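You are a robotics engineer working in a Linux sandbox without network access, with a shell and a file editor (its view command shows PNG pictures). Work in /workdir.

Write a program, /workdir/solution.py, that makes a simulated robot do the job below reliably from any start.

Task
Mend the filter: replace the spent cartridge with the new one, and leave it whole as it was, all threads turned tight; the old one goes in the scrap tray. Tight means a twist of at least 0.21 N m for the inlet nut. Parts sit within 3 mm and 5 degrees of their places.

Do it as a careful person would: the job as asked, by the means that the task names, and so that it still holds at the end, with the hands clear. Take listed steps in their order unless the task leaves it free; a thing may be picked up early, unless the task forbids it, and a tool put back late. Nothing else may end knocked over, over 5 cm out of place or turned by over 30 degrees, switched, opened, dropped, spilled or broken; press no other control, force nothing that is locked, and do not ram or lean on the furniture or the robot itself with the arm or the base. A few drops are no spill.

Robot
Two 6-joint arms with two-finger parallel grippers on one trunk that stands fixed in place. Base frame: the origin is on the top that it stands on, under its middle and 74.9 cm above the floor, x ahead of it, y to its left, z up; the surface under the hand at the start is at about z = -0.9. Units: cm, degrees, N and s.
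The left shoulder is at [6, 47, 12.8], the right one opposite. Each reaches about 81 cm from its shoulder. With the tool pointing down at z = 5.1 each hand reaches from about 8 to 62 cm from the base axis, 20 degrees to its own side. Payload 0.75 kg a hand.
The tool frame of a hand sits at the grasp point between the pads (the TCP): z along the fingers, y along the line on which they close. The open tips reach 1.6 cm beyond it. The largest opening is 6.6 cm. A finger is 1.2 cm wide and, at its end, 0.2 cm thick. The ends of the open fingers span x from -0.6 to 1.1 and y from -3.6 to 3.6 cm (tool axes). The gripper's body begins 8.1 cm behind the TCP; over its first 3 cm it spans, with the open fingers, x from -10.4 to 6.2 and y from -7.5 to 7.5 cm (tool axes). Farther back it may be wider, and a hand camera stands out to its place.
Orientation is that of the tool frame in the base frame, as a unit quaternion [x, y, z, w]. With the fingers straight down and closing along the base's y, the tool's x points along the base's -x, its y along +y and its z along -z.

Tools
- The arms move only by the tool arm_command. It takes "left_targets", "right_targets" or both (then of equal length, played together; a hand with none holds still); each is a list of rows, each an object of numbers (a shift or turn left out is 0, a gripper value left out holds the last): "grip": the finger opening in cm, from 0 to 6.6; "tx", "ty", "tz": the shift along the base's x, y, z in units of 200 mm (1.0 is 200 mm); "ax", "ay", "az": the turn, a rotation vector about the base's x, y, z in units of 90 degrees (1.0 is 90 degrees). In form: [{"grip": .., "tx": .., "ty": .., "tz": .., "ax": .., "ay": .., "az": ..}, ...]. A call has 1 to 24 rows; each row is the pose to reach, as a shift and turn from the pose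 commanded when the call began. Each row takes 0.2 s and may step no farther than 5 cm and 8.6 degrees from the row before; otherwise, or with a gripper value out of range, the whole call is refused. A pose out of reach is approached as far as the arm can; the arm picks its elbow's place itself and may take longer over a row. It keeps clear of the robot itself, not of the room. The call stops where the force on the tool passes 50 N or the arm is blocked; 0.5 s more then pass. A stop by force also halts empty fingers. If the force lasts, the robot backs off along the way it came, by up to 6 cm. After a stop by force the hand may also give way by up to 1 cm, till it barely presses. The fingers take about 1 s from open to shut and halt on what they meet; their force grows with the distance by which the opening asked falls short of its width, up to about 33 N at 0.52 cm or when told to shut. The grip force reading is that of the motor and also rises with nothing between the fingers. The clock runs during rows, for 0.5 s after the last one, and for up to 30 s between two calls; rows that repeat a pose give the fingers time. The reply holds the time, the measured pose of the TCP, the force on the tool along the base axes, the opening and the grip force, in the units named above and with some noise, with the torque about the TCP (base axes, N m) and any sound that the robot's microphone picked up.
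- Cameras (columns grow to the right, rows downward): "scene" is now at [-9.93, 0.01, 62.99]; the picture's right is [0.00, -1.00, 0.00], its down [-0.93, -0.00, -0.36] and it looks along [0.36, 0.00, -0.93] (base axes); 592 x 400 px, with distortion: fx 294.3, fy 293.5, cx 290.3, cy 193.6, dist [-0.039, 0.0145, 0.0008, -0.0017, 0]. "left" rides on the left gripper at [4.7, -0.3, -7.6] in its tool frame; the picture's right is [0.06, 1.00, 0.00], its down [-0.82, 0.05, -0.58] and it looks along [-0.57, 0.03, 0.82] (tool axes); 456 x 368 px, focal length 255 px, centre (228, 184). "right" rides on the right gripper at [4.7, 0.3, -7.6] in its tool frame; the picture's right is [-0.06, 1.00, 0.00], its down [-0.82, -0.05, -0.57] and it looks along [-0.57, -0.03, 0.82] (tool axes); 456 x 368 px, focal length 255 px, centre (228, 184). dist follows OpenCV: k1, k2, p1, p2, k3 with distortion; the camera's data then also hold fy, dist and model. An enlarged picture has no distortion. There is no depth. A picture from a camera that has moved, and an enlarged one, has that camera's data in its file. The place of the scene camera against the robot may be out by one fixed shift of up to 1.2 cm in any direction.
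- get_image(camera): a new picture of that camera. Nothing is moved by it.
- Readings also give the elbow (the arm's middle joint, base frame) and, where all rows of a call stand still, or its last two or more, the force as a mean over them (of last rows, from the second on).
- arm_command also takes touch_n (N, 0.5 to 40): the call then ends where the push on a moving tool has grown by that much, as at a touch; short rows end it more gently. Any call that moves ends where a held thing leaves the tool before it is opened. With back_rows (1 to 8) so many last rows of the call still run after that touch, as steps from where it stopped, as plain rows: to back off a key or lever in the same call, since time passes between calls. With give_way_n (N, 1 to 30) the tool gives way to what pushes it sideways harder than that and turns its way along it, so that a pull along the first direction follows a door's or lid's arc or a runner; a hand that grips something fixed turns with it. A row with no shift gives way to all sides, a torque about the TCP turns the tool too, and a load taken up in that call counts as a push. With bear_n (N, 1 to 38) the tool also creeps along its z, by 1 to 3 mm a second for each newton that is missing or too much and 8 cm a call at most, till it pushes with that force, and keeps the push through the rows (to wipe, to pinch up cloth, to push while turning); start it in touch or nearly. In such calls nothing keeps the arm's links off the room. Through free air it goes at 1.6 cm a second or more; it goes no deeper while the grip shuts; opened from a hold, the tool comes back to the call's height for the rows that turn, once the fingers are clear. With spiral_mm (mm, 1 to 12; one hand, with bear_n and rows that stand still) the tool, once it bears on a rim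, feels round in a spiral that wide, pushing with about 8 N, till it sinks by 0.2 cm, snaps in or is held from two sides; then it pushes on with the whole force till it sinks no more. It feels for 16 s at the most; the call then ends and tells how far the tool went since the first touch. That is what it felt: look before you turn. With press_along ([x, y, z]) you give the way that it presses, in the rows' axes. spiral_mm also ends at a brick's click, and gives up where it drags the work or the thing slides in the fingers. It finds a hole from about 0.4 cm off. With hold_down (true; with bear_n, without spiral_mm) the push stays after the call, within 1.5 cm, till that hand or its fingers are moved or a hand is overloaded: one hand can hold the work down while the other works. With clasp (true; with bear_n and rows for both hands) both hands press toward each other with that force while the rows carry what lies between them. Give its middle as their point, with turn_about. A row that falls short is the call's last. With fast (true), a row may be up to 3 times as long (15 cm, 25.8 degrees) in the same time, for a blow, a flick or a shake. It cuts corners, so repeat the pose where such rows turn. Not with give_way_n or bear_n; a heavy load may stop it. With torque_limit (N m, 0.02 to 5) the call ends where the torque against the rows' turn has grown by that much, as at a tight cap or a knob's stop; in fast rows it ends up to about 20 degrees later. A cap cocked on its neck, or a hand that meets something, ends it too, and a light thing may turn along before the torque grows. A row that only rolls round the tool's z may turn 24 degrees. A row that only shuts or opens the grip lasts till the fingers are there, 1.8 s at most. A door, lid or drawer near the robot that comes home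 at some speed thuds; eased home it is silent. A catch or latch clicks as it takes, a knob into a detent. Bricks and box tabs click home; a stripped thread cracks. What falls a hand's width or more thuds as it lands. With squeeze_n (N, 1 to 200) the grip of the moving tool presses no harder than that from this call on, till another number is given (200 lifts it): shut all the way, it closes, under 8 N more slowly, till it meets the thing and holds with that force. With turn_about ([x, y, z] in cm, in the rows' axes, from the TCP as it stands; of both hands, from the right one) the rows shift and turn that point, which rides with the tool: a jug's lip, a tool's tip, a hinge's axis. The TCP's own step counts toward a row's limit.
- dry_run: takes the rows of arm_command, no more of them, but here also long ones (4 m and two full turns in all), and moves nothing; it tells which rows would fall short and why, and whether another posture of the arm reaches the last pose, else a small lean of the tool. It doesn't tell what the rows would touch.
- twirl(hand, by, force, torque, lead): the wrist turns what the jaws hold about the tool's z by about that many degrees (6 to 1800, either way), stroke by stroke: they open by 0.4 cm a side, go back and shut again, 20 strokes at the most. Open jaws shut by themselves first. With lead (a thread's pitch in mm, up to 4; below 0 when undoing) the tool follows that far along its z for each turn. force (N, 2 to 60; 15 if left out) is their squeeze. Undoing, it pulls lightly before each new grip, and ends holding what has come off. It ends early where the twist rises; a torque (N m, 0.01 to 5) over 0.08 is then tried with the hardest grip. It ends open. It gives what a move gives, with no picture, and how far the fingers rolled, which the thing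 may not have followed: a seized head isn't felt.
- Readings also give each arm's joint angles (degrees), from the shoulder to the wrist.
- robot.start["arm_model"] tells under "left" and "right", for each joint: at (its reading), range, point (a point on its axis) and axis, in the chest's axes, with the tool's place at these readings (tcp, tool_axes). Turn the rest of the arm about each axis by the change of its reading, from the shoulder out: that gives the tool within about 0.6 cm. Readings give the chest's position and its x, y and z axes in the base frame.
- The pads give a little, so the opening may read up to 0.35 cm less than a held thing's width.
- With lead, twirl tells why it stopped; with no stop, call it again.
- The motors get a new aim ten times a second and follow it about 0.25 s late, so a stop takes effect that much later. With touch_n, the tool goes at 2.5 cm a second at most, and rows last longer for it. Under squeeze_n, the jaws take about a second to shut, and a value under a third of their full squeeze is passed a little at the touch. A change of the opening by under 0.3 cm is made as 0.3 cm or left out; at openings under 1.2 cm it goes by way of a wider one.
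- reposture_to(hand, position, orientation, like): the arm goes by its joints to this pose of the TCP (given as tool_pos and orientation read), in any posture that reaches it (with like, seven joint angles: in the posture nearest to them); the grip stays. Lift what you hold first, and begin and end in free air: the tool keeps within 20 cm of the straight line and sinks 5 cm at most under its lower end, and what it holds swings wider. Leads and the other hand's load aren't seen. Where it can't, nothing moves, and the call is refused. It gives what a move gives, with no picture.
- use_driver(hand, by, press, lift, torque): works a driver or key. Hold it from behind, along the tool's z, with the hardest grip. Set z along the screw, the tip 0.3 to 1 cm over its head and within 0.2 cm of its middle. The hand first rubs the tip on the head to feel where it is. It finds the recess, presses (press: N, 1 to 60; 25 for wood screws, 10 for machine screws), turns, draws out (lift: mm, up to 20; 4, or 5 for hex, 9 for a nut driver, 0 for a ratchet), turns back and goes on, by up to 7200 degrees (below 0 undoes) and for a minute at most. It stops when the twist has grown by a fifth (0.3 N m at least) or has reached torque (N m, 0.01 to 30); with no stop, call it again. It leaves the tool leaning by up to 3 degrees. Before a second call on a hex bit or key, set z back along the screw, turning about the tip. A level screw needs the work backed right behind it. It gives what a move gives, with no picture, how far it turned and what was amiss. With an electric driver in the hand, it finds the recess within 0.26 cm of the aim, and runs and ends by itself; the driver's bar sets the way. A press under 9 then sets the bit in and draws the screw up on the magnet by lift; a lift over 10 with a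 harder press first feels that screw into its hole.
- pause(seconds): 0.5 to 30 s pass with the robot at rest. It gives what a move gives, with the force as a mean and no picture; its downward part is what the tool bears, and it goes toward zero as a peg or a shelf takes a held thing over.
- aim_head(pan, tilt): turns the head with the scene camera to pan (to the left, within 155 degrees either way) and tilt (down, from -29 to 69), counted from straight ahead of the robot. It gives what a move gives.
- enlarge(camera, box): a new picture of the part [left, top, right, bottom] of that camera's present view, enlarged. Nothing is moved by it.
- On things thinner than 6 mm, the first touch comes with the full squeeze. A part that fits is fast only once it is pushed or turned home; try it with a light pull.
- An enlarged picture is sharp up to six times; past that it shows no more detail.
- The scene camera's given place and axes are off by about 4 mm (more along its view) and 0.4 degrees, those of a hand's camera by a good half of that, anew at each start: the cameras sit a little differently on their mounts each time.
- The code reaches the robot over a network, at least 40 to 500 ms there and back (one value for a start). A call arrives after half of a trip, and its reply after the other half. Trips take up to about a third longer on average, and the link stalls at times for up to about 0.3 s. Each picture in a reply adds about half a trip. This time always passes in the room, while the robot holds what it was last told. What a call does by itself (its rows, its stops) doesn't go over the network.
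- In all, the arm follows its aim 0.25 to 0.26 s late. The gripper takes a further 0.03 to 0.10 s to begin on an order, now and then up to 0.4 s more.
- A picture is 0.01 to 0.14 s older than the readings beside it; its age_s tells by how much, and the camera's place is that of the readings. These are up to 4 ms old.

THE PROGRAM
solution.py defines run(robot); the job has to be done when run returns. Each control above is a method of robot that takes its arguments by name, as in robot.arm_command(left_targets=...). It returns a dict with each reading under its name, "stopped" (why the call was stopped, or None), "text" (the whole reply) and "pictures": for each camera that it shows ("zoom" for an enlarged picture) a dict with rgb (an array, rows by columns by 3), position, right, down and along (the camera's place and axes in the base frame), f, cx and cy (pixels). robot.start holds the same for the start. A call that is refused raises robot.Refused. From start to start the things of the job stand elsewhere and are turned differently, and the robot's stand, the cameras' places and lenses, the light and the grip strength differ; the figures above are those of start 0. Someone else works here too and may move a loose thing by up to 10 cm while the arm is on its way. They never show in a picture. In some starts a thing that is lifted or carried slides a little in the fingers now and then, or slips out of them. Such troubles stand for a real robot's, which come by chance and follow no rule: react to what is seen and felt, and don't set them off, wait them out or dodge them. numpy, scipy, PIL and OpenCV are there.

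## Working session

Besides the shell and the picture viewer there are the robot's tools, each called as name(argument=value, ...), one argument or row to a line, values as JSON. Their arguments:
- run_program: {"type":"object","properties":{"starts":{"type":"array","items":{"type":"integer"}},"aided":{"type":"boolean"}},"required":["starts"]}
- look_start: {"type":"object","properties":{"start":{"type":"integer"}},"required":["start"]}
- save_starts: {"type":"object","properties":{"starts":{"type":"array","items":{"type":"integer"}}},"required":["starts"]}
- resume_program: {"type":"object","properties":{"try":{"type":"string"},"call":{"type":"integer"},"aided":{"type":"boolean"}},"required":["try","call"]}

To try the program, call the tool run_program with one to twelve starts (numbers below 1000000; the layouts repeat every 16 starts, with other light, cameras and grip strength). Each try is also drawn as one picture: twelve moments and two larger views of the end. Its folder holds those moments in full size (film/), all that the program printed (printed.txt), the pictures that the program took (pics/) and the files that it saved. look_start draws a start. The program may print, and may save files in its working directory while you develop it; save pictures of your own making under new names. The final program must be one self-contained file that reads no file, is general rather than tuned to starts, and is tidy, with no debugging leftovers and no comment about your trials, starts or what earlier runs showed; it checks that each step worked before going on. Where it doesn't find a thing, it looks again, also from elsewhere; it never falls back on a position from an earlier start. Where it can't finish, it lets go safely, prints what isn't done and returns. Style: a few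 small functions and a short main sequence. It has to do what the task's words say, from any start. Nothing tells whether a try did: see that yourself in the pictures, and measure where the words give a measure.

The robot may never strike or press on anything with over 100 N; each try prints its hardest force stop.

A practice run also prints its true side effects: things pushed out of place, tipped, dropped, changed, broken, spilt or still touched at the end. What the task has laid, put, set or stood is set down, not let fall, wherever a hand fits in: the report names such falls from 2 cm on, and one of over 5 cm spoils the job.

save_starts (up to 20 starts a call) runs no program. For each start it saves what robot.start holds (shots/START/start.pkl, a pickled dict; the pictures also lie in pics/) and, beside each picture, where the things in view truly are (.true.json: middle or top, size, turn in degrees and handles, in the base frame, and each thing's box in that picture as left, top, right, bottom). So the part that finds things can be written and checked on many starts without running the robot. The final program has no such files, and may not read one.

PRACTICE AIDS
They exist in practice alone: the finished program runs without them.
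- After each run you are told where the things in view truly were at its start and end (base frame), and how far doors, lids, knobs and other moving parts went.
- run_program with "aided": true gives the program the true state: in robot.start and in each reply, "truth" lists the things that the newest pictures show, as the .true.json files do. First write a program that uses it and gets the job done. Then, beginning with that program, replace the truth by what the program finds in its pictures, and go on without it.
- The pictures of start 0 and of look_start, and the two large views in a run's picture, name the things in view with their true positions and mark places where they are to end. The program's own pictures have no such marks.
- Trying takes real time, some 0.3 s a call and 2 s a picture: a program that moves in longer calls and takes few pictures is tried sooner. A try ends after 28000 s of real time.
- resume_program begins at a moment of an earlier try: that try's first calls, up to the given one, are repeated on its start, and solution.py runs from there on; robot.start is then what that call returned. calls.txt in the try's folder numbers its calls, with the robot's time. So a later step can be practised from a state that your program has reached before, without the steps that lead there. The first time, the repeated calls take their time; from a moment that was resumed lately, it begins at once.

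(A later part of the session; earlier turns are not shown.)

```bash
cd /workdir; cat dev/g_job.py | head -420
```

```text
# ---------------------------------------------------------------- the job

# The parts' shapes as circles (radius, height); their common scale is measured.
SPIGOT = [(0.99, -0.075), (0.913, 0), (0.67, 0), (0.595, -0.075)]      # the nut from above
BORE = [(1.45, 0), (0.55, 0), (1.46, -1.5)]                            # and from below
DOME = [(0.62, 0), (2.5, -0.53), (2.53, -8.9)]                         # the housing from above
MOUTH = [(2.53, 0), (2.3, 0), (2.5, -8.4)]                             # and from below
DISC = [(2.1, -0.05), (1.85, 0), (0.87, 0), (0.6, 0)]                  # the face of a ring or a cartridge
PILE, PAD, CUP, DRUM = (DISC + [(2.1, -height)] for height in (3.9, 1.1, 1.9, 3.55))
GREEN, WHITE, ORANGE = [(90, 0.3, 45), (160, 1, 999)], [(0, 0, 155), (360, 0.3, 999)], [(8, 0.45, 140), (55, 1, 999)]
ROD = 13.9       # height of the filter's rod over the table
SEEN = 0.45      # the least score of a part's circles in a picture that shows it
STANDS = 0.78    # the same for a part on the table, which shows whole and may be upside down
CAUGHT = 0.45    # a part that rests this far over its seat has caught on something
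LEVEL = 0.985    # the least cosine of the lean of a part that stands
TIGHT = 0.45     # N m of twist for the nut, as read with the wrist's friction
SPREAD = np.array([1.0, 0.4, 0.4, 2.5, 2.5, 2.5, 0.2, 0.2, 0.2, 0.2, 0.2, 0.2])   # of an arm's errors
ASIDE, TRAY, FILTER = "set aside", "put in the scrap tray", "fitted to the filter"


class Job:
    """The steps of the job, and what is known about the things."""

    def __init__(self, robot):
        self.robot, self.random = robot, np.random.default_rng(0)
        self.arms = [Arm(robot, "left"), Arm(robot, "right")]
        self.nut = Part("inlet nut", SPIGOT, BORE, 1.5, 2.42, 15.35, 0.45, 0.35, colour=yellowness)
        self.housing = Part("housing", DOME, MOUTH, 2.53, 8.9, 12.85, 1.7, 1.2)
        self.pile = Part("pile of rings", PILE, PILE, 2.1, 3.9, 12.2, 1.8, 0.35, tint=GREEN)
        self.rings = [Part("inlet screen", DISC, DISC, 2.1, 0.9, 12.2, -1.0, 0.35, tint=GREEN),
                      Part("sediment pad", PAD, PAD, 2.1, 1.1, 11.3, -0.9, 0.35, tint=WHITE),
                      Part("bead cup", CUP, CUP, 2.1, 1.9, 10.2, -0.2, 0.35, tint=ORANGE)]
        self.spent = Part("spent cartridge", DRUM, DRUM, 2.1, 3.55, 8.3, 0.9, None, (0, 12, 24))
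        self.new = Part("new cartridge", DRUM, DRUM, 2.1, 3.55, 8.3, 0.9, 0.8, (0, 12, 24), blueness)
        self.room = Room([self.nut, self.housing, self.pile, self.spent, self.new])
        self.shift = np.zeros(3)      # of the scene camera from its given place
        self.worker = None            # the arm that works on the filter

    # ---- finding things

    def scene(self, pan=0):
        """A picture of the scene camera, with the hands out of its way."""
        self.clear_away()
        self.robot.aim_head(pan=pan, tilt=69)
        return Picture(self.robot.get_image(camera="scene")["pictures"]["scene"], shift=self.shift)

    def sightings(self, near):
        """Pictures from more and more places: from the head first, then from the hands over this place."""
        for pan in (0, 60, -60):
            yield self.scene(pan)
        for arm in sorted(self.arms, key=lambda arm: not arm.calibrated) if self.worker else []:
            self.clear_away()
            for _ in self.tour(arm, self.views(arm, np.r_[near[:2], self.room.table + 13], 4)):
                yield Picture(self.robot.get_image(camera=arm.name)["pictures"][arm.name], arm)

    def seek(self, name, near, find):
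        """Looks from one place after another till a picture shows the thing."""
        if not any(find(picture) for picture in self.sightings(near)):
            raise Trouble(f"the {name} is nowhere to be seen")

    def spot(self, picture, part, height, least=STANDS):
        """The part's top as this picture's camera sees it: where it was, near there, or where its colour is."""
        room, guesses = self.room, []
        last = part.origin if part.top is None else part.top
        if last is not None:
            guesses += [(last, 1.2), (np.r_[last[:2], height], 11)]
        if part.tint:
            guesses += [(part.seat, 4)]
        if part.colour:
            pixels = peaks(cv2.GaussianBlur(part.colour(picture.rgb), (0, 0), 4), 3)
            guesses += [(guess, 2.5) for guess in picture.points(pixels, height)] if len(pixels) else []
        for guess, reach in guesses:
            zoom = picture.enlarge(self.robot, guess[None], reach + 3.5)
            threaded = room.rod is not None and room.on_rod(guess)
            alike, depth = [] if threaded else room.others(part), 0.045 * norm(guess - zoom.place)
            top, _, quality = fit_rims(zoom, part.rims, guess, reach, depth, ignore=alike, tint=part.tint)
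            note("spot", part.name, reach, top, top - guess, quality)
            if threaded and room.on_rod(top) and quality > (SEEN if part.tint else least):
                return top
            apart = not self.worker or room.distance(picture.level(top, height), [part, "tray"]) > -0.5
            if apart and quality > STANDS:
                return top
        return None

    def locate(self, picture, part, least=STANDS):
        """Updates the part's place if the picture shows it elsewhere; tells whether it shows it at all."""
        height = self.room.table + part.height
        top = self.spot(picture, part, height, least)
        if top is None:
            return False
        if self.room.on_rod(top):
            part.top = np.r_[self.room.rod[:2], max(top[2], part.seat[2])]
        elif part.top is None or norm(picture.level(top, part.top[2]) - part.top) > 0.9:
            part.top = picture.level(top, height)
            note("LOCATED", part.name, part.top)
        return True

    def locate_tray(self, picture):
        tray = find_tray(picture, self.room.table)
        self.room.tray = tray or self.room.tray
        return tray is not None

    def survey(self):
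        """Finds the tray and the loose parts anew; gives the picture."""
        scene = self.scene()
        self.locate_tray(scene)
        for part in self.room.parts:
            if not self.room.on_rod(part.top) and all(arm.load is not part for arm in self.arms):
                self.locate(scene, part)
        return scene

    def chart(self, nut_top, scale):
        """Sets out the room from the place and the size of the nut on the whole filter."""
        room, scene = self.room, self.scene()
        for part in room.parts:
            part.resize(scale)
        room.table = nut_top[2] - self.nut.level
        room.rod = np.r_[nut_top[:2], room.table + ROD * scale]
        for part in room.parts:
            part.seat = np.r_[nut_top[:2], room.table + part.level]
            part.top = None if part is self.new else part.seat
        room.leaflet, room.bare = find_leaflet(scene, room.table), bare_table(scene, room.table)
        self.locate_tray(scene)
        note("chart", scale, self.shift, room.table, room.tray and room.tray[0])

    def locate_filter(self, scene):
        """Finds the filter by its nut, and calibrates the nearer arm and the scene camera on it."""
        nut, height = self.nut, self.room.table + self.nut.level
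        seen = self.spot(scene, nut, height)
        if seen is None:
            return False
        self.chart(scene.level(seen, height), nut.scale)
        arm = min(self.arms, key=lambda arm: norm(arm.shoulder - seen))
        try:
            scale = self.calibrate(arm, nut, 0.8)
        except Missed:
            return False
        self.worker, self.shift = arm, nut.top - scene.place - (seen - scene.place) * scale / nut.scale
        self.chart(nut.top, scale)
        return True

    def views(self, arm, point, count, least_tilt=-18, roll=100):
        """Free poses, as unlike as can be and the farthest first, from which the hand camera sees the point."""
        views = self.random.uniform([-3, -1.5, 4, -roll, least_tilt, -16], [0, 1.5, 11, roll, 36, 16], (1500, 6))
        poses = np.column_stack([np.tile(point, (len(views), 1)), views[:, 3:]])
        poses[:, :3] -= (arm.axes_at(poses) @ views[:, :3, None])[..., 0]
        gap = self.room.clearance(arm, poses)
        free = gap > np.clip(np.sort(gap)[-100], 1, 3)
        note("views", free.sum(), np.sort(gap)[-100])
        if not free.any():
            return []
        marks, poses = views[free] * [3, 3, 4, 0.3, 1, 1], poses[free]
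        chosen = [np.argmin(norm(marks - [0, 0, 44, 0, 0, 0]))]
        while len(chosen) < min(count, len(poses)):
            chosen.append(norm(marks[:, None] - marks[chosen]).min(1).argmax())
        return poses[chosen[:1] + sorted(chosen[1:], key=lambda index: -marks[index, 2])]

    def calibrate(self, arm, part, doubt):
        """Finds the arm's errors and the part's place from many views of its top; gives the part's scale."""
        guess, values, pictures, seen = part.top, np.r_[arm.errors, part.top, part.scale], [], []

        def measure(picture, reach):
            top, _, quality = fit_rims(picture, part.model[0] * values[15], values[12:15], reach, reach)
            note("view", top - values[12:15], quality)
            return (top - picture.place) @ picture.axes / values[15], quality

        def misses(values):
            for picture in pictures:
                picture.calibrate(values[:12])
            thought = np.array([(values[12:15] - picture.place) @ picture.axes for picture in pictures])
            scales = norm(thought) / norm(np.array(seen))
            grown = (guess[2] - self.room.table) * (values[15] / part.scale - 1) * UP
            return np.r_[(thought / scales[:, None] - seen).ravel() / 0.015, (scales / values[15] - 1) / 0.005,
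                         values[:12] / SPREAD, (values[12:15] - guess - grown) / doubt,
                         (values[15] - part.scale) / 0.04]

        for number, pose in enumerate(self.views(arm, guess, 12)):
            if number > 2 * len(pictures) + 1:
                break
            self.go(arm, pose)
            reach = 3.2 if len(pictures) < 4 else 1.5
            picture = arm.snap(part.ends(values[12:15]), part.rims[:, 0].max() + reach)
            sight, quality = measure(picture, reach)
            if quality > SEEN:
                pictures.append(picture)
                seen.append(sight)
                values = least_squares(misses, values, loss="soft_l1", f_scale=3).x
                arm.adopt(values[:12])
        if len(pictures) >= 8:
            seen[:] = [measure(picture, 0.4)[0] for picture in pictures]
            values = least_squares(misses, values, loss="cauchy", f_scale=3).x
            note("calibrate", arm.name, values, "\n   ", norm(misses(values)[:3 * len(seen)].reshape(-1, 3)))
            if np.sort(norm(misses(values)[:3 * len(seen)].reshape(-1, 3)))[7] < 4:
                arm.adopt(values[:12])
                part.top, arm.calibrated = values[12:15], True
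                return values[15]
        arm.adopt(np.zeros(12))
        raise Missed(f"the views of the {part.name} do not agree")

    def look(self, arm, part, reach=1.2, depth=0.8):
        """Finds the part's top with the hand camera."""
        picture, guesses = arm.snap(part.ends(part.top), part.rims[:, 0].max() + reach + 0.3), [part.top]
        if part.tint and self.room.on_rod(part.top):      # loose rings may be anywhere on the rod, or on its tip
            guesses += [self.room.rod + height * UP for height in (1, -0.4, -1.8, -3.2, -4.6)]
        fits = [fit_rims(picture, part.rims, guess, reach, depth, tint=part.tint) for guess in guesses]
        top, _, quality = max(fits, key=lambda fit: fit[2])
        note("look", part.name, top, top - part.top, quality)
        if quality < (SEEN if self.room.on_rod(top) else STANDS):
            raise Lost(f"the {part.name} is not where it was")
        height = part.level if self.room.on_rod(top) else part.height
        if part is self.pile and top[2] < self.room.table + height - 0.65:
            raise Lost("the pile lacks a ring")
        part.top = top

    def look_in_hand(self, arm):
        """Finds how the held part sits in the fingers; tells how far it has slid out since the last look."""
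        part, (place, R) = arm.load, arm.frame()
        top, axis = arm.held_top(), R @ arm.held[1]
        picture = arm.snap(part.ends(top, axis), part.rims[:, 0].max() + 1.2)
        fits = [fit_rims(picture, part.rims, top - slide * axis, reach, 1.5 * reach, tilt, axis)
                for slide, reach, tilt in ((0, 0.7, 6), (1.4, 1.2, 12))]
        now, axis_now, quality = max(fits, key=lambda fit: fit[2])
        note("in hand", part.name, (now - top) @ R, np.degrees((axis_now - axis) @ R), quality, arm.width)
        if quality < SEEN:
            return np.inf
        arm.held = (now - place) @ R, axis_now @ R
        return (top - now) @ axis

    # ---- taking and putting

    def go(self, arm, pose, *onward):
        """Takes the hand on a free way to the pose, and straight on through any further poses."""
        arm.move(*self.room.route(arm, pose), *onward, step=2 if arm.load else 3)

    def tour(self, arm, poses):
        """Takes the empty hand to one pose after another, leaving out those to which there is no free way."""
        for pose in poses:
            try:
                way = self.room.route(arm, pose)
            except Missed:
                continue
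            arm.move(*way, step=3)
            yield pose

    def clear_away(self, but=None):
        for arm in self.arms:
            if arm is not but and norm(arm.pose[:3] - arm.home[:3]) > 5:
                self.go(arm, arm.home)

    def sweep(self, arm, pose, skip):
        """The widest range of rolls that is free at this pose."""
        rolls = np.arange(-150, 151, 10.0)
        poses = np.tile(pose, (len(rolls), 1))
        poses[:, 3] = rolls
        gap = self.room.clearance(arm, poses, skip, 5)
        short, long = (ndimage.minimum_filter1d(gap, count, mode="constant").max() for count in (5, 12))
        labels, _ = ndimage.label(gap >= min(short, np.clip(long, 1.5, 2.7)))
        free = rolls[labels == 1 + np.bincount(labels)[1:].argmax()]
        note("sweep", free[0], free[-1], short, long)
        return free[0], free[-1]

    def close_on(self, arm, part, axis=UP, width=None):
        """Shuts the fingers and checks by their opening that they hold the part."""
        place, R = arm.frame()
        arm.grip(0)
        note("grasp", part.name, arm.where() - arm.pose, arm.width, 2 * part.radius)
        if abs(arm.width + 0.15 - (width or 2 * part.radius)) > 0.5:
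            raise Lost(f"the fingers did not close on the {part.name}")
        arm.held = (part.top - place) @ R, axis @ R

    def take(self, arm, part, pose):
        """Comes down on the part, takes it and lifts it free."""
        room = self.room
        self.clear_away(but=arm)
        if not arm.calibrated:
            self.calibrate(arm, part, 0.4)
        screwed = part is self.nut and room.on_rod(part.top)
        if screwed:
            start, end = self.sweep(arm, pose, room.around(part.top))
            pose[3] = start
        above = part.depth + TIP + 2.5
        self.go(arm, pose + max(above, room.headroom(pose) + TIP - pose[2]) * RISE, pose + above * RISE)
        self.look(arm, part)
        pose = np.r_[part.top - part.depth * UP, pose[3:]]
        if screwed and part.top[2] > part.seat[2] + 0.3:
            pose[3] += 25      # room to turn it in a little, as a nut may jam at the very end of its thread
        if part is self.pile and 1.3 < part.top[2] - part.seat[2] < part.height:
            pose[2] = part.top[2] + 0.1      # rings on the rod's tip: the fingers must not reach past them
        arm.move(pose + (above - 1) * RISE, pose, step=1.5)
        arm.settle(0.06 if screwed or part.tint else 0.15)
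        self.close_on(arm, part)
        if screwed:
            self.unscrew(arm, start, end)
        self.lift(arm, part)

    def lift(self, arm, part):
        """Lifts the part a little and then free; puts it down again if it has slid in the fingers."""
        pose, part.origin = arm.pose, part.top
        arm.load, part.top = part, None
        arm.move(pose + 3 * RISE, step=0.6)
        if not part.slack or self.look_in_hand(arm) < part.slack:
            return arm.move(pose + self.room.rise(part, part.origin) * RISE, step=1)
        if part is self.pile and not self.room.on_rod(part.origin):
            arm.move(pose + 5 * RISE, step=1)
            self.empty_hands()
        else:
            arm.move(pose + 2.6 * RISE, free=False)
            arm.lower(pose[2])
            arm.grip(2 * part.radius + 1.4)
            arm.load, part.top = None, part.origin
        raise Missed(f"the {part.name} slid in the fingers")

    def release(self, arm, part):
        """Lets go, draws back and checks that the part stands there."""
        part.top, arm.load = arm.held_top(), None
        arm.grip(2 * part.radius + 1.4)
        arm.draw_up(part.top[2] + 2.5)
        arm.grip(OPEN)
        self.look(arm, part)
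        arm.draw_up(self.room.headroom(arm.pose))

    def set_down(self, arm, put, unsure=False):
        """Stands the held part on the table or in the tray; if unsure how far it reaches down, feels from high up."""
        part = arm.load
        top = put[:3] + part.depth * UP
        self.go(arm, arm.pose_for(top + 5 * UP, put[3]))
        unsure |= self.look_in_hand(arm) == np.inf
        pose = arm.pose_for(top, put[3])
        above = pose + (4.2 if unsure or self.room.in_tray(top) else 1) * RISE
        arm.move(above + 0.6 * RISE, above, step=1.5)
        limits = [1.5, 4.2 if unsure else 1.5]      # two touches, as a joint may stick once
        if not any(arm.lower(pose[2] - 4) and arm.height() < pose[2] + limit for limit in limits):
            raise Missed(f"the {part.name} did not come to stand where it should")
        note("down", part.name, arm.where() - pose)
        self.release(arm, part)

    def thread(self, arm, roll, deep):
        """Lowers the held part over the rod till its top rests this deep, feeling round where it catches."""
        part, rod = arm.load, self.room.rod
        back = (arm.shoulder - rod) * [1, 1, 0]
        self.go(arm, arm.pose_for(rod + 4 * back / norm(back) + (part.height + 2.5) * UP, roll))
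        if self.look_in_hand(arm) > (part.slack if part is self.pile else part.height):
            self.empty_hands()
            raise Missed(f"the {part.name} does not sit right in the fingers")
        meets = self.pile.seat[2] if part is self.housing else rod[2]
        pose = arm.pose_for(np.r_[rod[:2], meets + part.height + 1.4], roll)
        arm.move(arm.pose_for(rod + (part.height + 2) * UP, roll), pose, step=1)
        arm.settle()
        for _ in range(3):      # steps in free air, from which the arm learns how it lags on the way down
            arm.move(arm.pose - 0.25 * RISE)
            note("low", arm.push, arm.height() - arm.pose[2], norm((arm.where() - arm.pose)[:2]))
        tries = 0
        while tries < 20 and arm.lower(arm.pose_for(part.seat, roll)[2] - 1):
            note("thread", part.name, arm.where() - pose, arm.held_top()[2] - deep)
            if tries % 4 == 1 and arm.held_top()[2] > deep:
                self.look_in_hand(arm)
                pose = arm.pose_for(np.r_[rod[:2], arm.held_top()[2] + 0.6], roll)
            if arm.held_top()[2] < deep:
                return
            if not tries or arm.height() < pose[2] - 1.1:
                pose, tries = np.r_[pose[:2], arm.height() + 0.6, pose[3:]], 0
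            tries += 1
            lag = np.clip((arm.pose - arm.where())[:3], -0.3, 0.3) * [0.8, 0.8, 0]
            beside = pose + np.r_[spiral(tries) + lag, 0, 0, 0]
            arm.move(arm.pose + 0.5 * RISE, free=False)
            arm.move(beside + 0.2 * RISE, beside - 0.1 * RISE, free=False)
        raise Lost(f"the {part.name} does not go down to its place")

    def fit(self, arm, roll):
        """Puts the held part in its place in the filter."""
        part, room = arm.load, self.room
        if part is self.nut:
            end, roll = self.sweep(arm, arm.pose_for(part.seat, 0), room.around(part.seat))
            self.thread(arm, roll, room.rod[2] + part.height + 0.8)
            self.engage(arm, roll)
            self.screw(arm, roll, end)
        else:
            self.thread(arm, roll, part.seat[2] + (CAUGHT if part is self.housing else 1.2))
        self.release(arm, part)
        note("seated", part.name, part.top - part.seat)
        if part.top[2] > part.seat[2] + CAUGHT:
            raise Lost(f"the {part.name} stands too high in the filter")

    # ---- a part that has fallen

    def arm_near(self, place, fallen):
        """The arm for a fallen part; if that has to be one not used yet, it is calibrated on another part."""
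        arm = min(self.arms, key=lambda arm: norm(arm.shoulder - place) - 35 * arm.calibrated)
        self.clear_away(but=arm)
        for each in self.arms:      # a fallen part may leave little room
            each.caution = min(each.caution, 0.15)
        if not arm.calibrated:
            parts = [part for part in self.room.parts if part is not fallen and part.top is not None]
            self.calibrate(arm, min(parts, key=lambda part: norm(part.top - arm.shoulder) - part.top[2]), 0.4)
        return arm

    def inspect(self, part, place):
        """Top and axis of the part, standing or lying, if some like looks or one clear one show it near here."""
        room, fits = self.room, []
        arm = self.arm_near(place, part)
        foot, step = np.r_[place[:2], room.table], 3 if part.tint else BLOCK * (norm((place - room.rod)[:2]) < 8)
        guess, part.top = part.top, foot + (step + part.height) * UP
        for _ in self.tour(arm, self.views(arm, place, 12, 12, 140)):
            picture = arm.snap(place[None], part.height / 2 + 4)
            top, axis, quality = fit_fallen(picture, part, foot, step, room.others(part))
            note("fallen", part.name, place, top, axis, quality)
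            if quality > SEEN:
                fits.append((quality, top, axis))
                alike = [fit for fit in fits if norm(top - fit[1]) < 0.5 and axis @ fit[2] > 0.97]
                if len(alike) > 1 and sum(fit[0] for fit in alike) > 2.8 * SEEN:
                    return max(alike, key=lambda fit: fit[0])[1:]
        quality, *best = max(fits, key=lambda fit: fit[0], default=[0])
        if quality > 2 * SEEN:
            return best
        part.top = guess
        return None

    def find_fallen(self, part):
        """Inspects whatever unknown has come onto the table since the part was first moved."""
        places = newcomers(part.before, self.scene(), self.room.table + part.radius, self.room.rod)
```

```bash
cd /workdir; sed -n 418,700p dev/g_job.py
```

```text
    def find_fallen(self, part):
        """Inspects whatever unknown has come onto the table since the part was first moved."""
        places = newcomers(part.before, self.scene(), self.room.table + part.radius, self.room.rod)
        places = [place for place in places if self.room.distance(place, [part, "tray"]) > -1]
        return next(filter(None, (self.inspect(part, place) for place in places[:5])), None)

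    def turns(self, arm, part, top, axis):
        """Ways to give a fallen part a quarter turn, or to move a part to where there is room, with their costs."""
        room, lies, upright, depth = self.room, abs(axis[2]) < 0.7, axis[2] > 0.7, max(part.depth + 0.9, 0.3)
        middle, yaw = top - depth * axis, np.degrees(np.arctan2(axis[1], axis[0]))
        spots, crowding = room.spots(part)
        nexts, later = room.holds(self.worker if upright else arm, part, spots, [0 if upright else 50])
        next_roll = nexts[0, (later[0] + crowding).argmin(), 3]
        ways = [(side, tilt, tilt, 0) for side in range(0, 360, 90 if part.height < OPEN - 2 else 180)
                for tilt in (-40, -25, 0, 25, 45) if lies or not side % 180]
        ways += [(*way[:3], 2) for way in ways if way[0] % 180 and way[1]]      # its faces can be held off centre
        for side, first, last, off in ways if upright else ways + [(180, 50, -40, 0), (0, -40, 50, 0)]:
            rolls = [(yaw + side - arm.heading(middle) + 180) % 360 - 180] if abs(axis[2]) < LEVEL else None
            picks, cost = room.holds(arm, part, [middle + part.depth * UP], [first], rolls, 1.2 + off * (1 - UP))
            rolls = [(next_roll + side) % 360 - 180] if lies and first == last else None
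            puts, costs = room.holds(arm, part, spots, [last], rolls)
            costs = cost[0] + costs[0] + crowding + (20 + np.minimum(later[0], 60)) * (first == last)
            pick, put = picks[0, 0], puts[0, costs.argmin()]
            rest = part.height - depth if upright or lies and first != last else part.radius
            put[2] = room.table + rest + 1.2 * np.cos(np.radians(last))
            chance = 200 * arm.caution * self.random.random()      # after a stop, other ways get their turn
            width = part.height if side % 180 else 2 * part.radius
            yield costs.min() + 5 * off + chance, arm, pick, put, top, axis, width

    def rescue(self, part, top, axis):
        """Takes a fallen or hemmed-in part with a slanted hand, and sets it down, if need be at another slant."""
        ends = [(top, axis)]
        if part in (self.new, self.spent, *self.rings) and axis[2] < 0.7:      # these are alike at both ends
            ends.append((top - part.height * axis, -axis))
        options = [way for arm in self.arms if arm.calibrated for end in ends for way in self.turns(arm, part, *end)]
        cost, arm, pick, put, top, axis, width = min(options, key=lambda option: option[0])
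        note("plan turn", part.name, cost, np.isfinite([option[0] for option in options]).sum(), arm.name, pick, put, width)
        if cost == np.inf:
            raise Trouble(f"no hand can get at the {part.name}")
        above = (part.height / 2 + 4) * RISE
        beside = pick - np.r_[2.5 * arm.axes_at(pick)[:2, 2], np.zeros(4)]
        self.clear_away(but=arm)
        self.go(arm, beside + above)
        arm.move(beside + 0.2 * RISE, step=1.5)
        with suppress(Missed):      # as far as it goes
            arm.move(pick, step=0.5)
            arm.settle(0.15)
        part.top = top
        self.close_on(arm, part, axis, width)
        arm.load, part.top = part, None
        arm.move(beside + above, step=1)
        self.go(arm, put + above)
        arm.move(put + 1.5 * RISE, step=1.5)
        arm.lower(put[2] - 1)
        note("stood", arm.where() - put)
        self.release(arm, part)

    # ---- the nut

    def regrip(self, arm, roll):
        """Lets go of the nut, rolls back and takes it anew at the height where it now is."""
        nut = self.nut
        nut.top, arm.load = arm.held_top(), None
        arm.ease()
        arm.grip(2 * nut.radius + 2)
        arm.roll(roll, 22)
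        self.look(arm, nut, 0.5, 0.6)
        arm.move(np.r_[self.room.rod[:2], nut.top[2] - nut.depth, roll, 0, 0])
        arm.settle()
        self.close_on(arm, nut)

    def unscrew(self, arm, start, end):
        """Undoes the nut stroke by stroke, till it follows a light pull."""
        arm.roll(start)
        for _ in range(int(4000 / (end - start))):
            arm.roll(end)
            if arm.pull():
                return
            self.regrip(arm, start)
        raise Missed("the nut does not come off")

    def engage(self, arm, roll):
        """Turns the nut a little on the rod's tip, here and there, till the thread holds it against a light pull."""
        top = middle = np.r_[self.room.rod[:2], arm.held_top()[2]]
        for tries in range(16):
            self.nut.top, arm.load = top, None
            arm.move(arm.pose_for(top - 0.25 * UP, roll), arm.pose_for(top - 0.25 * UP, roll - 35), free=False)
            if not arm.pull():
                return
            note("NOT ENGAGED", tries)
            self.nut.top, arm.load, top = None, self.nut, middle + spiral(tries)
            self.look_in_hand(arm)
            arm.move(arm.pose_for(top + 0.8 * UP, roll))
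            arm.settle()
            arm.lower(arm.pose[2] - 1.5)
            top[2] = arm.held_top()[2]
        raise Missed("the nut does not take the thread")

    def screw(self, arm, start, end):
        """Turns the nut down stroke by stroke, and then tight in small steps."""
        self.regrip(arm, start)
        for _ in range(int(4500 / (start - end))):
            arm.move(arm.pose - 0.25 * RISE, free=False)
            free = True
            while free and arm.pose[3] > end:
                free = arm.roll(max(end, arm.pose[3] - 115), 5, torque_limit=0.22) and arm.twist < 0.25
                note("wind", arm.pose[3], arm.push, arm.twist)
            self.regrip(arm, start)
            twists = []
            while not free and len(twists) < 16 and max(twists, default=0) < TIGHT:
                arm.roll(arm.pose[3] - 2.5)
                twists.append(arm.twist)
            if twists and twists[-1] > 0.75 * TIGHT:
                note("tight", np.array(twists))
                return
        raise Missed("the nut does not get tight")

    # ---- planning

    def plan(self, part, goal):
        """The arm and its poses to take and to put the part, and whether that is the goal or a stop on the way."""
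        room, options = self.room, []
        arms = self.arms if len(part.tilts) > 1 else [self.worker]
        spots, crowding = room.spots(part)
        stops = {arm: room.holds(arm, part, spots) for arm in arms}
        ends, onward = {}, np.maximum(norm(spots - self.worker.shoulder) - norm(room.rod - self.worker.shoulder), 0) / 4
        if goal != ASIDE:
            top = part.seat if goal == FILTER else room.tray[0] + part.height * UP
            ends = {arm: room.holds(arm, part, [top]) for arm in (arms if goal == TRAY else [self.worker])}
            onward = 5 + np.min([(stops[arm][1] + cost).min(0) for arm, (_, cost) in ends.items()], 0)
        for arm in arms:
            picks, first = room.holds(arm, part, [part.top])
            choices = [(stops[arm][0], stops[arm][1] + crowding + onward, goal == ASIDE)]
            for puts, cost, final in choices + ([(*ends[arm], True)] if arm in ends else []):
                tilt, index = np.unravel_index((first + cost).argmin(), cost.shape)
                options.append(((first + cost).min(), arm, picks[tilt, 0], puts[tilt, index], final))
        best = min(options, key=lambda option: option[0])
        note("plan", part.name, np.array([option[0] for option in options]), best[1].name, *best[2:])
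        if best[0] < np.inf:
            return best[1:]
        if room.on_rod(part.top):
            raise Trouble(f"no hand can get at the {part.name}")
        self.rescue(part, *self.inspect(part, part.top - part.height / 2 * UP) or (part.top, UP))
        raise Missed(f"the {part.name} was hemmed in")

    def back_off(self):
        """Raises the hands from where a step went amiss, and sees whether a part has left the fingers."""
        for arm in self.arms:
            part = arm.load
            if part and arm.width < 2 * part.radius - 1:
                top, arm.load = arm.held_top(), None
                part.top = part.seat if self.room.on_rod(top) else np.r_[top[:2], self.room.table + part.height]
            if arm.load:
                arm.move(arm.pose + max(self.room.rise(part, arm.held_top()), 0) * RISE, step=1)
            elif norm(arm.pose[:3] - arm.home[:3]) > 5:
                arm.grip(OPEN)
                with suppress(Trouble):      # as far as it goes
                    arm.draw_up(np.clip(arm.pose[2] + 4.5, self.room.headroom(arm.pose), self.nut.seat[2] + 3.5))

    def empty_hands(self):
        """Sets aside what the hands hold; the pile away from where it may have left a ring."""
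        for arm in self.arms:
            if arm.load:
                spots, crowding = self.room.spots(arm.load, self.pile.origin if arm.load is self.pile else None)
                puts, cost = self.room.holds(arm, arm.load, spots, [arm.pose_for(spots[0], 0)[4]])
                self.set_down(arm, puts[0, (cost[0] + crowding).argmin()], unsure=True)

    def find(self, part):
        """Finds the part anew, and stands it up if it has fallen; a ring may lie on others, and gets a close look."""
        seen = self.locate(self.scene(), part)
        if seen and (self.room.on_rod(part.top) or part not in self.rings):
            return
        fallen = seen and self.inspect(part, part.top) or self.find_fallen(part)
        if fallen and (fallen[1][2] > LEVEL or part is self.spent and self.room.in_tray(fallen[0])):
            part.top = fallen[0]
        elif fallen:
            self.rescue(part, *fallen)
        else:
            near = next(top for top in (part.top, part.origin, self.room.rod) if top is not None)
            self.seek(part.name, near, lambda picture: self.locate(picture, part, SEEN))

    def split(self, pile):
        """Gives up the pile as a whole: its rings become parts of their own, which have yet to be found."""
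        for ring in self.rings:
            ring.resize(pile.scale)
            ring.seat, ring.origin = (top + (ring.level - pile.level) * UP for top in (pile.seat, pile.top))
            ring.before = pile.before
        self.room.parts = [part for part in self.room.parts if part is not pile] + self.rings
        self.room.bare = bare_table(self.scene(), self.room.table)

    def arrived(self, part, goal):
        """Whether the part is at its goal without being carried there."""
        if goal == ASIDE:
            return abs(part.top[2] - part.height - self.room.table) < 0.55
        return goal == TRAY and self.room.in_tray(part.top)

    def carry(self, part, goal):
        """Carries the part to its goal, and begins anew where that goes amiss."""
        miss, losses = None, 0
        for arm in self.arms:
            arm.caution /= 2
        for _ in range(14):
            try:
                if miss:
                    self.back_off()
                scene = self.survey()
                part.before = part.before or scene
                self.empty_hands()
                if part is self.pile:
                    if losses > (1 if self.room.on_rod(part.top) else 0):      # the rod keeps the rings together
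                        return self.split(part)
                elif miss or part.top is None or part in self.rings:
                    self.find(part)
                if goal == TRAY and self.room.tray is None:
                    self.seek("scrap tray", -self.room.rod, self.locate_tray)
                if self.arrived(part, goal):
                    return
                miss = None
                arm, pick, put, final = self.plan(part, goal)
                self.take(arm, part, pick)
                if final and goal == FILTER:
                    return self.fit(arm, put[3])
                self.set_down(arm, put)
                if final:
                    return
            except Missed as error:
                miss, losses = error, losses + isinstance(error, Lost)
                note("MISSED", miss)
        raise Trouble(miss or f"the {part.name} is out of reach")

    def bring(self, part, goal):
        """Gets the part to its goal; a pile that has come apart is laid out from the top, and goes ring by ring."""
        if part in self.room.parts:
            self.carry(part, goal)
        if part not in self.room.parts:
            for ring in self.rings[:-1]:
                self.carry(ring, ASIDE)
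            for ring in self.rings[::-1]:
                self.carry(ring, goal)

    def give_up(self):
        """Sets down what the hands hold and takes them out of the way."""
        for step in (self.back_off, self.empty_hands, self.clear_away):
            try:
                step()
            except (Trouble, self.robot.Refused) as trouble:
                print(f"While letting go, {trouble}.")


def run(robot):
    """Takes the filter apart, swaps the cartridge and builds it up again; the last step checks the tray."""
    job = Job(robot)
    steps = [(job.nut, ASIDE), (job.housing, ASIDE), (job.pile, ASIDE), (job.spent, TRAY), (job.new, FILTER),
             (job.pile, FILTER), (job.housing, FILTER), (job.nut, FILTER), (job.spent, TRAY)]
    try:
        for arm in job.arms:
            arm.start_out()
        job.seek("filter", None, job.locate_filter)
        while steps:
            job.bring(*steps[0])
            steps.pop(0)
        print("The filter is mended.")
    except (Trouble, robot.Refused) as trouble:
        left = "; ".join(f"{part.name} {goal}" for part, goal in steps[:-1] or steps)
        print(f"Stopped, as {trouble}. Not done: {left}.")
        job.give_up()
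```

```bash
cd /workdir; cat dev/a_base.py dev/b_arm.py
```

```text
"""Replaces the spent cartridge of the filter and puts the filter together again.

The filter is a rod that carries the cartridge, a pile of three rings, the housing and the inlet nut.
All parts are round, and are found by fitting their circles to the edges in a picture.
Units: cm, degrees, N and N m, in the base frame.
"""
from contextlib import suppress

import cv2
import numpy as np
from scipy import ndimage
from scipy.optimize import least_squares
from scipy.spatial.transform import Rotation

UP = np.array([0.0, 0.0, 1.0])
OPEN = 6.6        # widest opening of the fingers
TIP = 1.6         # how far the fingertips reach beyond the TCP
RISE = np.eye(6)[2]           # 1 cm up, as a change of a pose
JOINTS = [0, 1, 3, 4, 5, 6]   # the joints that an arm really has


class Trouble(Exception):
    """A step that cannot be finished."""


class Missed(Trouble):
    """A step that went amiss and is worth another try."""


class Lost(Missed):
    """A part has fallen, or is not where or as it should be."""


def turn(vector):
    """Rotation matrix of a rotation vector in degrees."""
    return cv2.Rodrigues(np.radians(np.asarray(vector, float)))[0]


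def turn_of(matrix):
    """Rotation vector in degrees of a rotation matrix."""
    return Rotation.from_matrix(matrix).as_rotvec(degrees=True)


def norm(vector):
    return np.linalg.norm(vector, axis=-1)


def spiral(number):
    """The sideways shift of a try with this number, on a spiral that begins anew after ten tries."""
    return turn(137 * number * UP) @ [0.09 * (number % 10) ** 0.5, 0, 0]


def across(axis):
    """Two unit vectors square to an axis and to each other."""
    first = np.cross(axis, [0, 1, 1])
    first /= norm(first)[..., None]
    return first, np.cross(axis, first)


# ---------------------------------------------------------------- the arms

class Arm:
    """One arm, with its joint offsets and its joint friction made up for.

    A pose is [x, y, z, roll, tilt, lean]: the true place of the TCP, the hand's turn about the
    vertical from the line shoulder-TCP, and its tilts from straight down, forward and sideways.
    """

    def __init__(self, robot, name):
        self.robot, self.name = robot, name
        model = robot.start["arm_model"][name]
        chest = np.array(robot.start["chest position"])
        self.zero = np.array(model["at"])[JOINTS]
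        self.points = np.array(model["point"])[JOINTS] + chest
        self.axes = np.array(model["axis"])[JOINTS]
        self.axes /= norm(self.axes)[:, None]
        self.tool = (np.array(model["tcp"]) + chest,
                     Rotation.from_matrix(np.array(model["tool_axes"]).T).as_matrix())
        self.shoulder = self.points[1]
        self.home = np.array([27, 42 * np.sign(self.shoulder[1]), 33, 0, 0, 0])   # out of the scene camera's way
        self.errors = np.zeros(12)    # joint offsets, then shift and turn of the camera on its mount
        self.play = np.array([0.18, 0.78, 0.45, 0.2, 0.22, 0.22])   # lag of each joint by friction
        self.bias = np.array([0, -0.9, -0.2, 0, 0, 0])   # lag of each joint by weight
        self.way = np.zeros(6)        # the way that each joint last moved
        self.caution = 0              # room that it is given on top, once it has been stopped
        self.calibrated = False
        self.load, self.held = None, None     # the part in the fingers; its top and axis in the tool's frame
        self.read(robot.start)
        self.sync()
        camera, (place, R) = Picture(robot.start["pictures"][name], self), self.reading
        self.camera = camera, (camera.place - place) @ R, R.T @ camera.axes

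    def forward(self, joints):
        """Place and axes of the tool, and the Jacobian, at these joint angles."""
        R, shift, axes, points = np.eye(3), np.zeros(3), [], []
        for axis, point, angle in zip(self.axes, self.points, joints - self.zero):
            axes.append(R @ axis)
            points.append(R @ point + shift)
            R = R @ turn(axis * angle)
            shift = points[-1] - R @ point
        place, axes = R @ self.tool[0] + shift, np.array(axes)
        return place, R @ self.tool[1], np.vstack([np.radians(np.cross(axes, place - points)).T, axes.T])

    def inverse(self, place, R, joints):
        """The joint angles, near these, that give the tool this place and these axes."""
        for _ in range(30):
            now, R_now, jacobian = self.forward(joints)
            miss = np.r_[place - now, turn_of(R @ R_now.T)]
            if np.abs(miss).max() < 1e-3:
                return joints
            step = np.linalg.lstsq(jacobian, miss, rcond=1e-4)[0]
            joints = joints + step / max(1, np.abs(step).max() / 20)
        raise Trouble(f"the {self.name} hand cannot reach {np.round(place, 1)}")

    def correct(self, joints, place, R, offsets):
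        """Where a frame on the hand truly is, from where it is read."""
        read, R_read, _ = self.forward(joints)
        true, R_true, _ = self.forward(joints + offsets)
        change = R_true @ R_read.T
        return true + change @ (place - read), change @ R

    def heading(self, place):
        return np.degrees(np.arctan2(place[..., 1] - self.shoulder[1], place[..., 0] - self.shoulder[0]))

    def axes_at(self, pose):
        angles = np.stack([self.heading(pose) + pose[..., 3], 180 - pose[..., 4], pose[..., 5]], -1)
        return Rotation.from_euler("ZYX", angles, degrees=True).as_matrix()

    def read(self, reply):
        self.reply = reply
        self.joints = np.array(reply[self.name + "_joint angles"])[JOINTS]
        self.width = reply[self.name + "_grip_width"]
        self.push, self.twist = reply[self.name + "_force"][2], reply[self.name + "_torque"][2]
        self.reading = (np.array(reply[self.name + "_tool_pos"]),
                        Rotation.from_quat(reply[self.name + "_orientation"]).as_matrix())

    def frame(self):
        """True place and axes of the tool."""
        return self.correct(self.joints, *self.reading, self.errors[:6])

    def height(self):
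        return self.frame()[0][2]

    def where(self):
        """True pose of the tool."""
        place, R = self.frame()
        a, b, c = Rotation.from_matrix(R @ turn([0, 180, 0])).as_euler("ZYX", degrees=True)
        return np.r_[place, (a - self.heading(place) + 180) % 360 - 180, -b, -c]

    def adopt(self, errors):
        self.errors = errors
        self.pose = self.where()

    def sync(self):
        """Takes the present reading as the commanded pose."""
        self.aim, self.wanted, self.pose = self.reading, self.joints, self.where()

    def send(self, joint_rows, widest=8.4, **options):
        """Commands rows of joint angles, dividing steps that are too long; False if a torque limit ends them."""
        frames = [self.aim]
        for joints in joint_rows:
            (before, R_before), (place, R, _) = frames[-1], self.forward(joints)
            shift, spin = place - before, turn_of(R @ R_before.T)
            shares = np.linspace(0, 1, int(max(norm(shift) / 4.8, norm(spin) / widest)) + 2)[1:]
            frames += [(before + share * shift, turn(share * spin) @ R_before) for share in shares]
        for first in range(1, len(frames), 24):
            steps = [np.r_[(place - self.aim[0]) / 20, turn_of(R @ self.aim[1].T) / 90]
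                     for place, R in frames[first:first + 24]]
            rows = [dict(zip(("tx", "ty", "tz", "ax", "ay", "az"), step.tolist())) for step in steps]
            self.read(self.robot.arm_command(**{self.name + "_targets": rows}, **options))
            self.aim = frames[first + len(rows) - 1]
            stop = self.reply["stopped"] or "out of reach" in self.reply["text"] and "out of reach"
            if stop:
                self.sync()
                if "torque" in stop:
                    return False
                if "held thing" in stop:
                    raise Lost(f"a part has left the {self.name} hand")
                self.caution += 0.6
                raise Missed(f"the {self.name} hand did not get there ({stop})")
        return True

    def joints_for(self, pose):
        offsets = self.errors[:6]
        return self.inverse(pose[:3], self.axes_at(pose), self.wanted + offsets) - offsets

    def learn(self):
        """Updates the lags from how far the arm came to rest from where it should, in free air."""
        lag = np.clip(self.wanted - self.inverse(*self.reading, self.joints), -1.5, 1.5)
        self.bias = np.clip(self.bias + 0.5 * lag, -3, 3)
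        self.play = np.clip(self.play + 0.15 * lag * self.way, 0.1, 1.6)

    def move(self, *poses, step=2.0, free=True):
        """Goes along straight lines through the poses, leading each joint by its friction."""
        rows = []
        for pose in between([self.pose, *poses], step):
            joints = self.joints_for(pose)
            self.way = np.clip(self.way + (joints - self.wanted) / 0.12, -1, 1)
            self.wanted, self.pose = joints, pose
            rows.append(joints + self.bias + self.way * self.play)
        self.send(rows)
        if free:
            self.learn()

    def settle(self, within=0.06, tries=8):
        """Comes at the pose anew, as from above, until the tool rests this close to it."""
        lower = self.joints_for(self.pose - RISE) - self.wanted
        for _ in range(tries):
            miss = self.frame()[0] - self.pose[:3]
            if norm(miss[:2]) < within and abs(miss[2]) < 2.5 * within:
                return
            self.way = np.where(lower < 0, -1.0, 1.0)
            end = self.wanted + self.bias + self.way * self.play
            back = [2 * self.play + 0.6] * 2 + [0.7, 0.35, 0]
            self.send([end - self.way * amount for amount in back])
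            if self.push < 13:      # else it has come down on something
                self.learn()

    def ease(self):
        """Stops pushing or pulling on what holds the hand back."""
        self.pose = np.r_[self.pose[:2], self.height(), self.pose[3:]]
        self.wanted = self.joints_for(self.pose)
        self.send([self.wanted + self.bias + self.way * self.play])

    def lower(self, height, step=0.3):
        """Goes down toward this height in short steps; tells whether it came to rest on something."""
        felt = [(self.push, self.height() - self.pose[2])]
        while self.pose[2] > height:
            self.move(self.pose - step * RISE, free=False)
            felt.append((self.push, self.height() - self.pose[2]))
            push, lag = felt[-1] - np.maximum(np.min(felt[-4:], 0), [-np.inf, -0.2])
            note("low", *felt[-1], norm((self.where() - self.pose)[:2]))
            if lag > 0.4 or (lag > 0.08 and push > 6):
                self.ease()
                return True
        return False

    def draw_up(self, height):
        """Raises the fingertips to this height, if they are lower."""
        if self.pose[2] < height + TIP:
            self.move(self.pose + (height + TIP - self.pose[2]) * RISE, step=1.5)

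    def pull(self):
        """Pulls up lightly; tells whether what the fingers hold came along."""
        height = self.height()
        for _ in range(4):
            self.move(self.pose + 0.2 * RISE, free=False)
            note("low", self.push, self.height() - height)
            if self.push < -13 and self.height() < height + 0.08:
                break
        return self.height() > height + 0.35

    def roll(self, to, pace=15, **options):
        """Turns the last joint alone; tells whether it got there."""
        step = np.zeros(6)
        step[5] = (self.pose[3] - to) * np.sign(self.axes[5] @ self.tool[1][:, 2])
        base = self.inverse(*self.aim, self.wanted)
        count = int(abs(step[5]) / pace) + 1
        self.wanted, self.pose = self.wanted + step, np.r_[self.pose[:3], to, self.pose[4:]]
        return self.send([base + step * (i + 1) / count for i in range(count)], 24, **options)

    def grip(self, width):
        self.read(self.robot.arm_command(**{self.name + "_targets": [{"grip": float(min(width, OPEN))}]}))

    def held_top(self):
        place, R = self.frame()
        return place + R @ self.held[0]

    def pose_for(self, top, roll):
        """The pose in which the held part stands upright with its top here."""
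        offset, axis = self.held
        pose = np.r_[top, roll, np.degrees([np.arcsin(-axis[0]), np.arctan2(-axis[1], -axis[2])])]
        return np.r_[top - self.axes_at(pose) @ offset, pose[3:]]

    def snap(self, points, radius):
        """A picture of the hand camera, enlarged on balls round the points."""
        (camera, offset, axes), (place, R) = self.camera, self.frame()
        camera.place, camera.axes = place + R @ offset, R @ axes
        return camera.enlarge(self.robot, points, radius)

    def start_out(self):
        """Takes the hand from wherever it is to its home, in the usual posture."""
        inward, height = (self.shoulder - self.pose[:3])[:2], max(self.pose[2], min(self.pose[2] + 4, self.home[2]))
        self.move(np.r_[self.pose[:2] + 5 * inward / norm(inward), height, self.pose[3:]], self.home, step=3)
        pose, R = self.home, self.axes_at(self.home)
        self.read(self.robot.reposture_to(
            hand=self.name, position=pose[:3].tolist(), orientation=Rotation.from_matrix(R).as_quat().tolist(),
            like=self.reply[self.name + "_joint angles"]))
        self.sync()
        self.aim, self.way = (pose[:3], R), np.zeros(6)


def between(poses, step):
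    """Poses along straight lines, at most a step or 5 degrees apart, slowing down at the end."""
    out = []
    for a, b in zip(poses, poses[1:]):
        a, b = np.asarray(a, float), np.asarray(b, float)
        angle = norm(b[3:] - a[3:]) + 3 * norm(b[:2] - a[:2]) * 0.6
        count = int(max(norm(b[:3] - a[:3]) / step, angle / 6)) + 1
        out += [a + (b - a) * i / count for i in range(1, count + 1)]
    before = out[-2] if len(out) > 1 else np.asarray(poses[0], float)
    return out[:-1] + [before + (out[-1] - before) * part for part in (0.6, 0.87, 1)]
```

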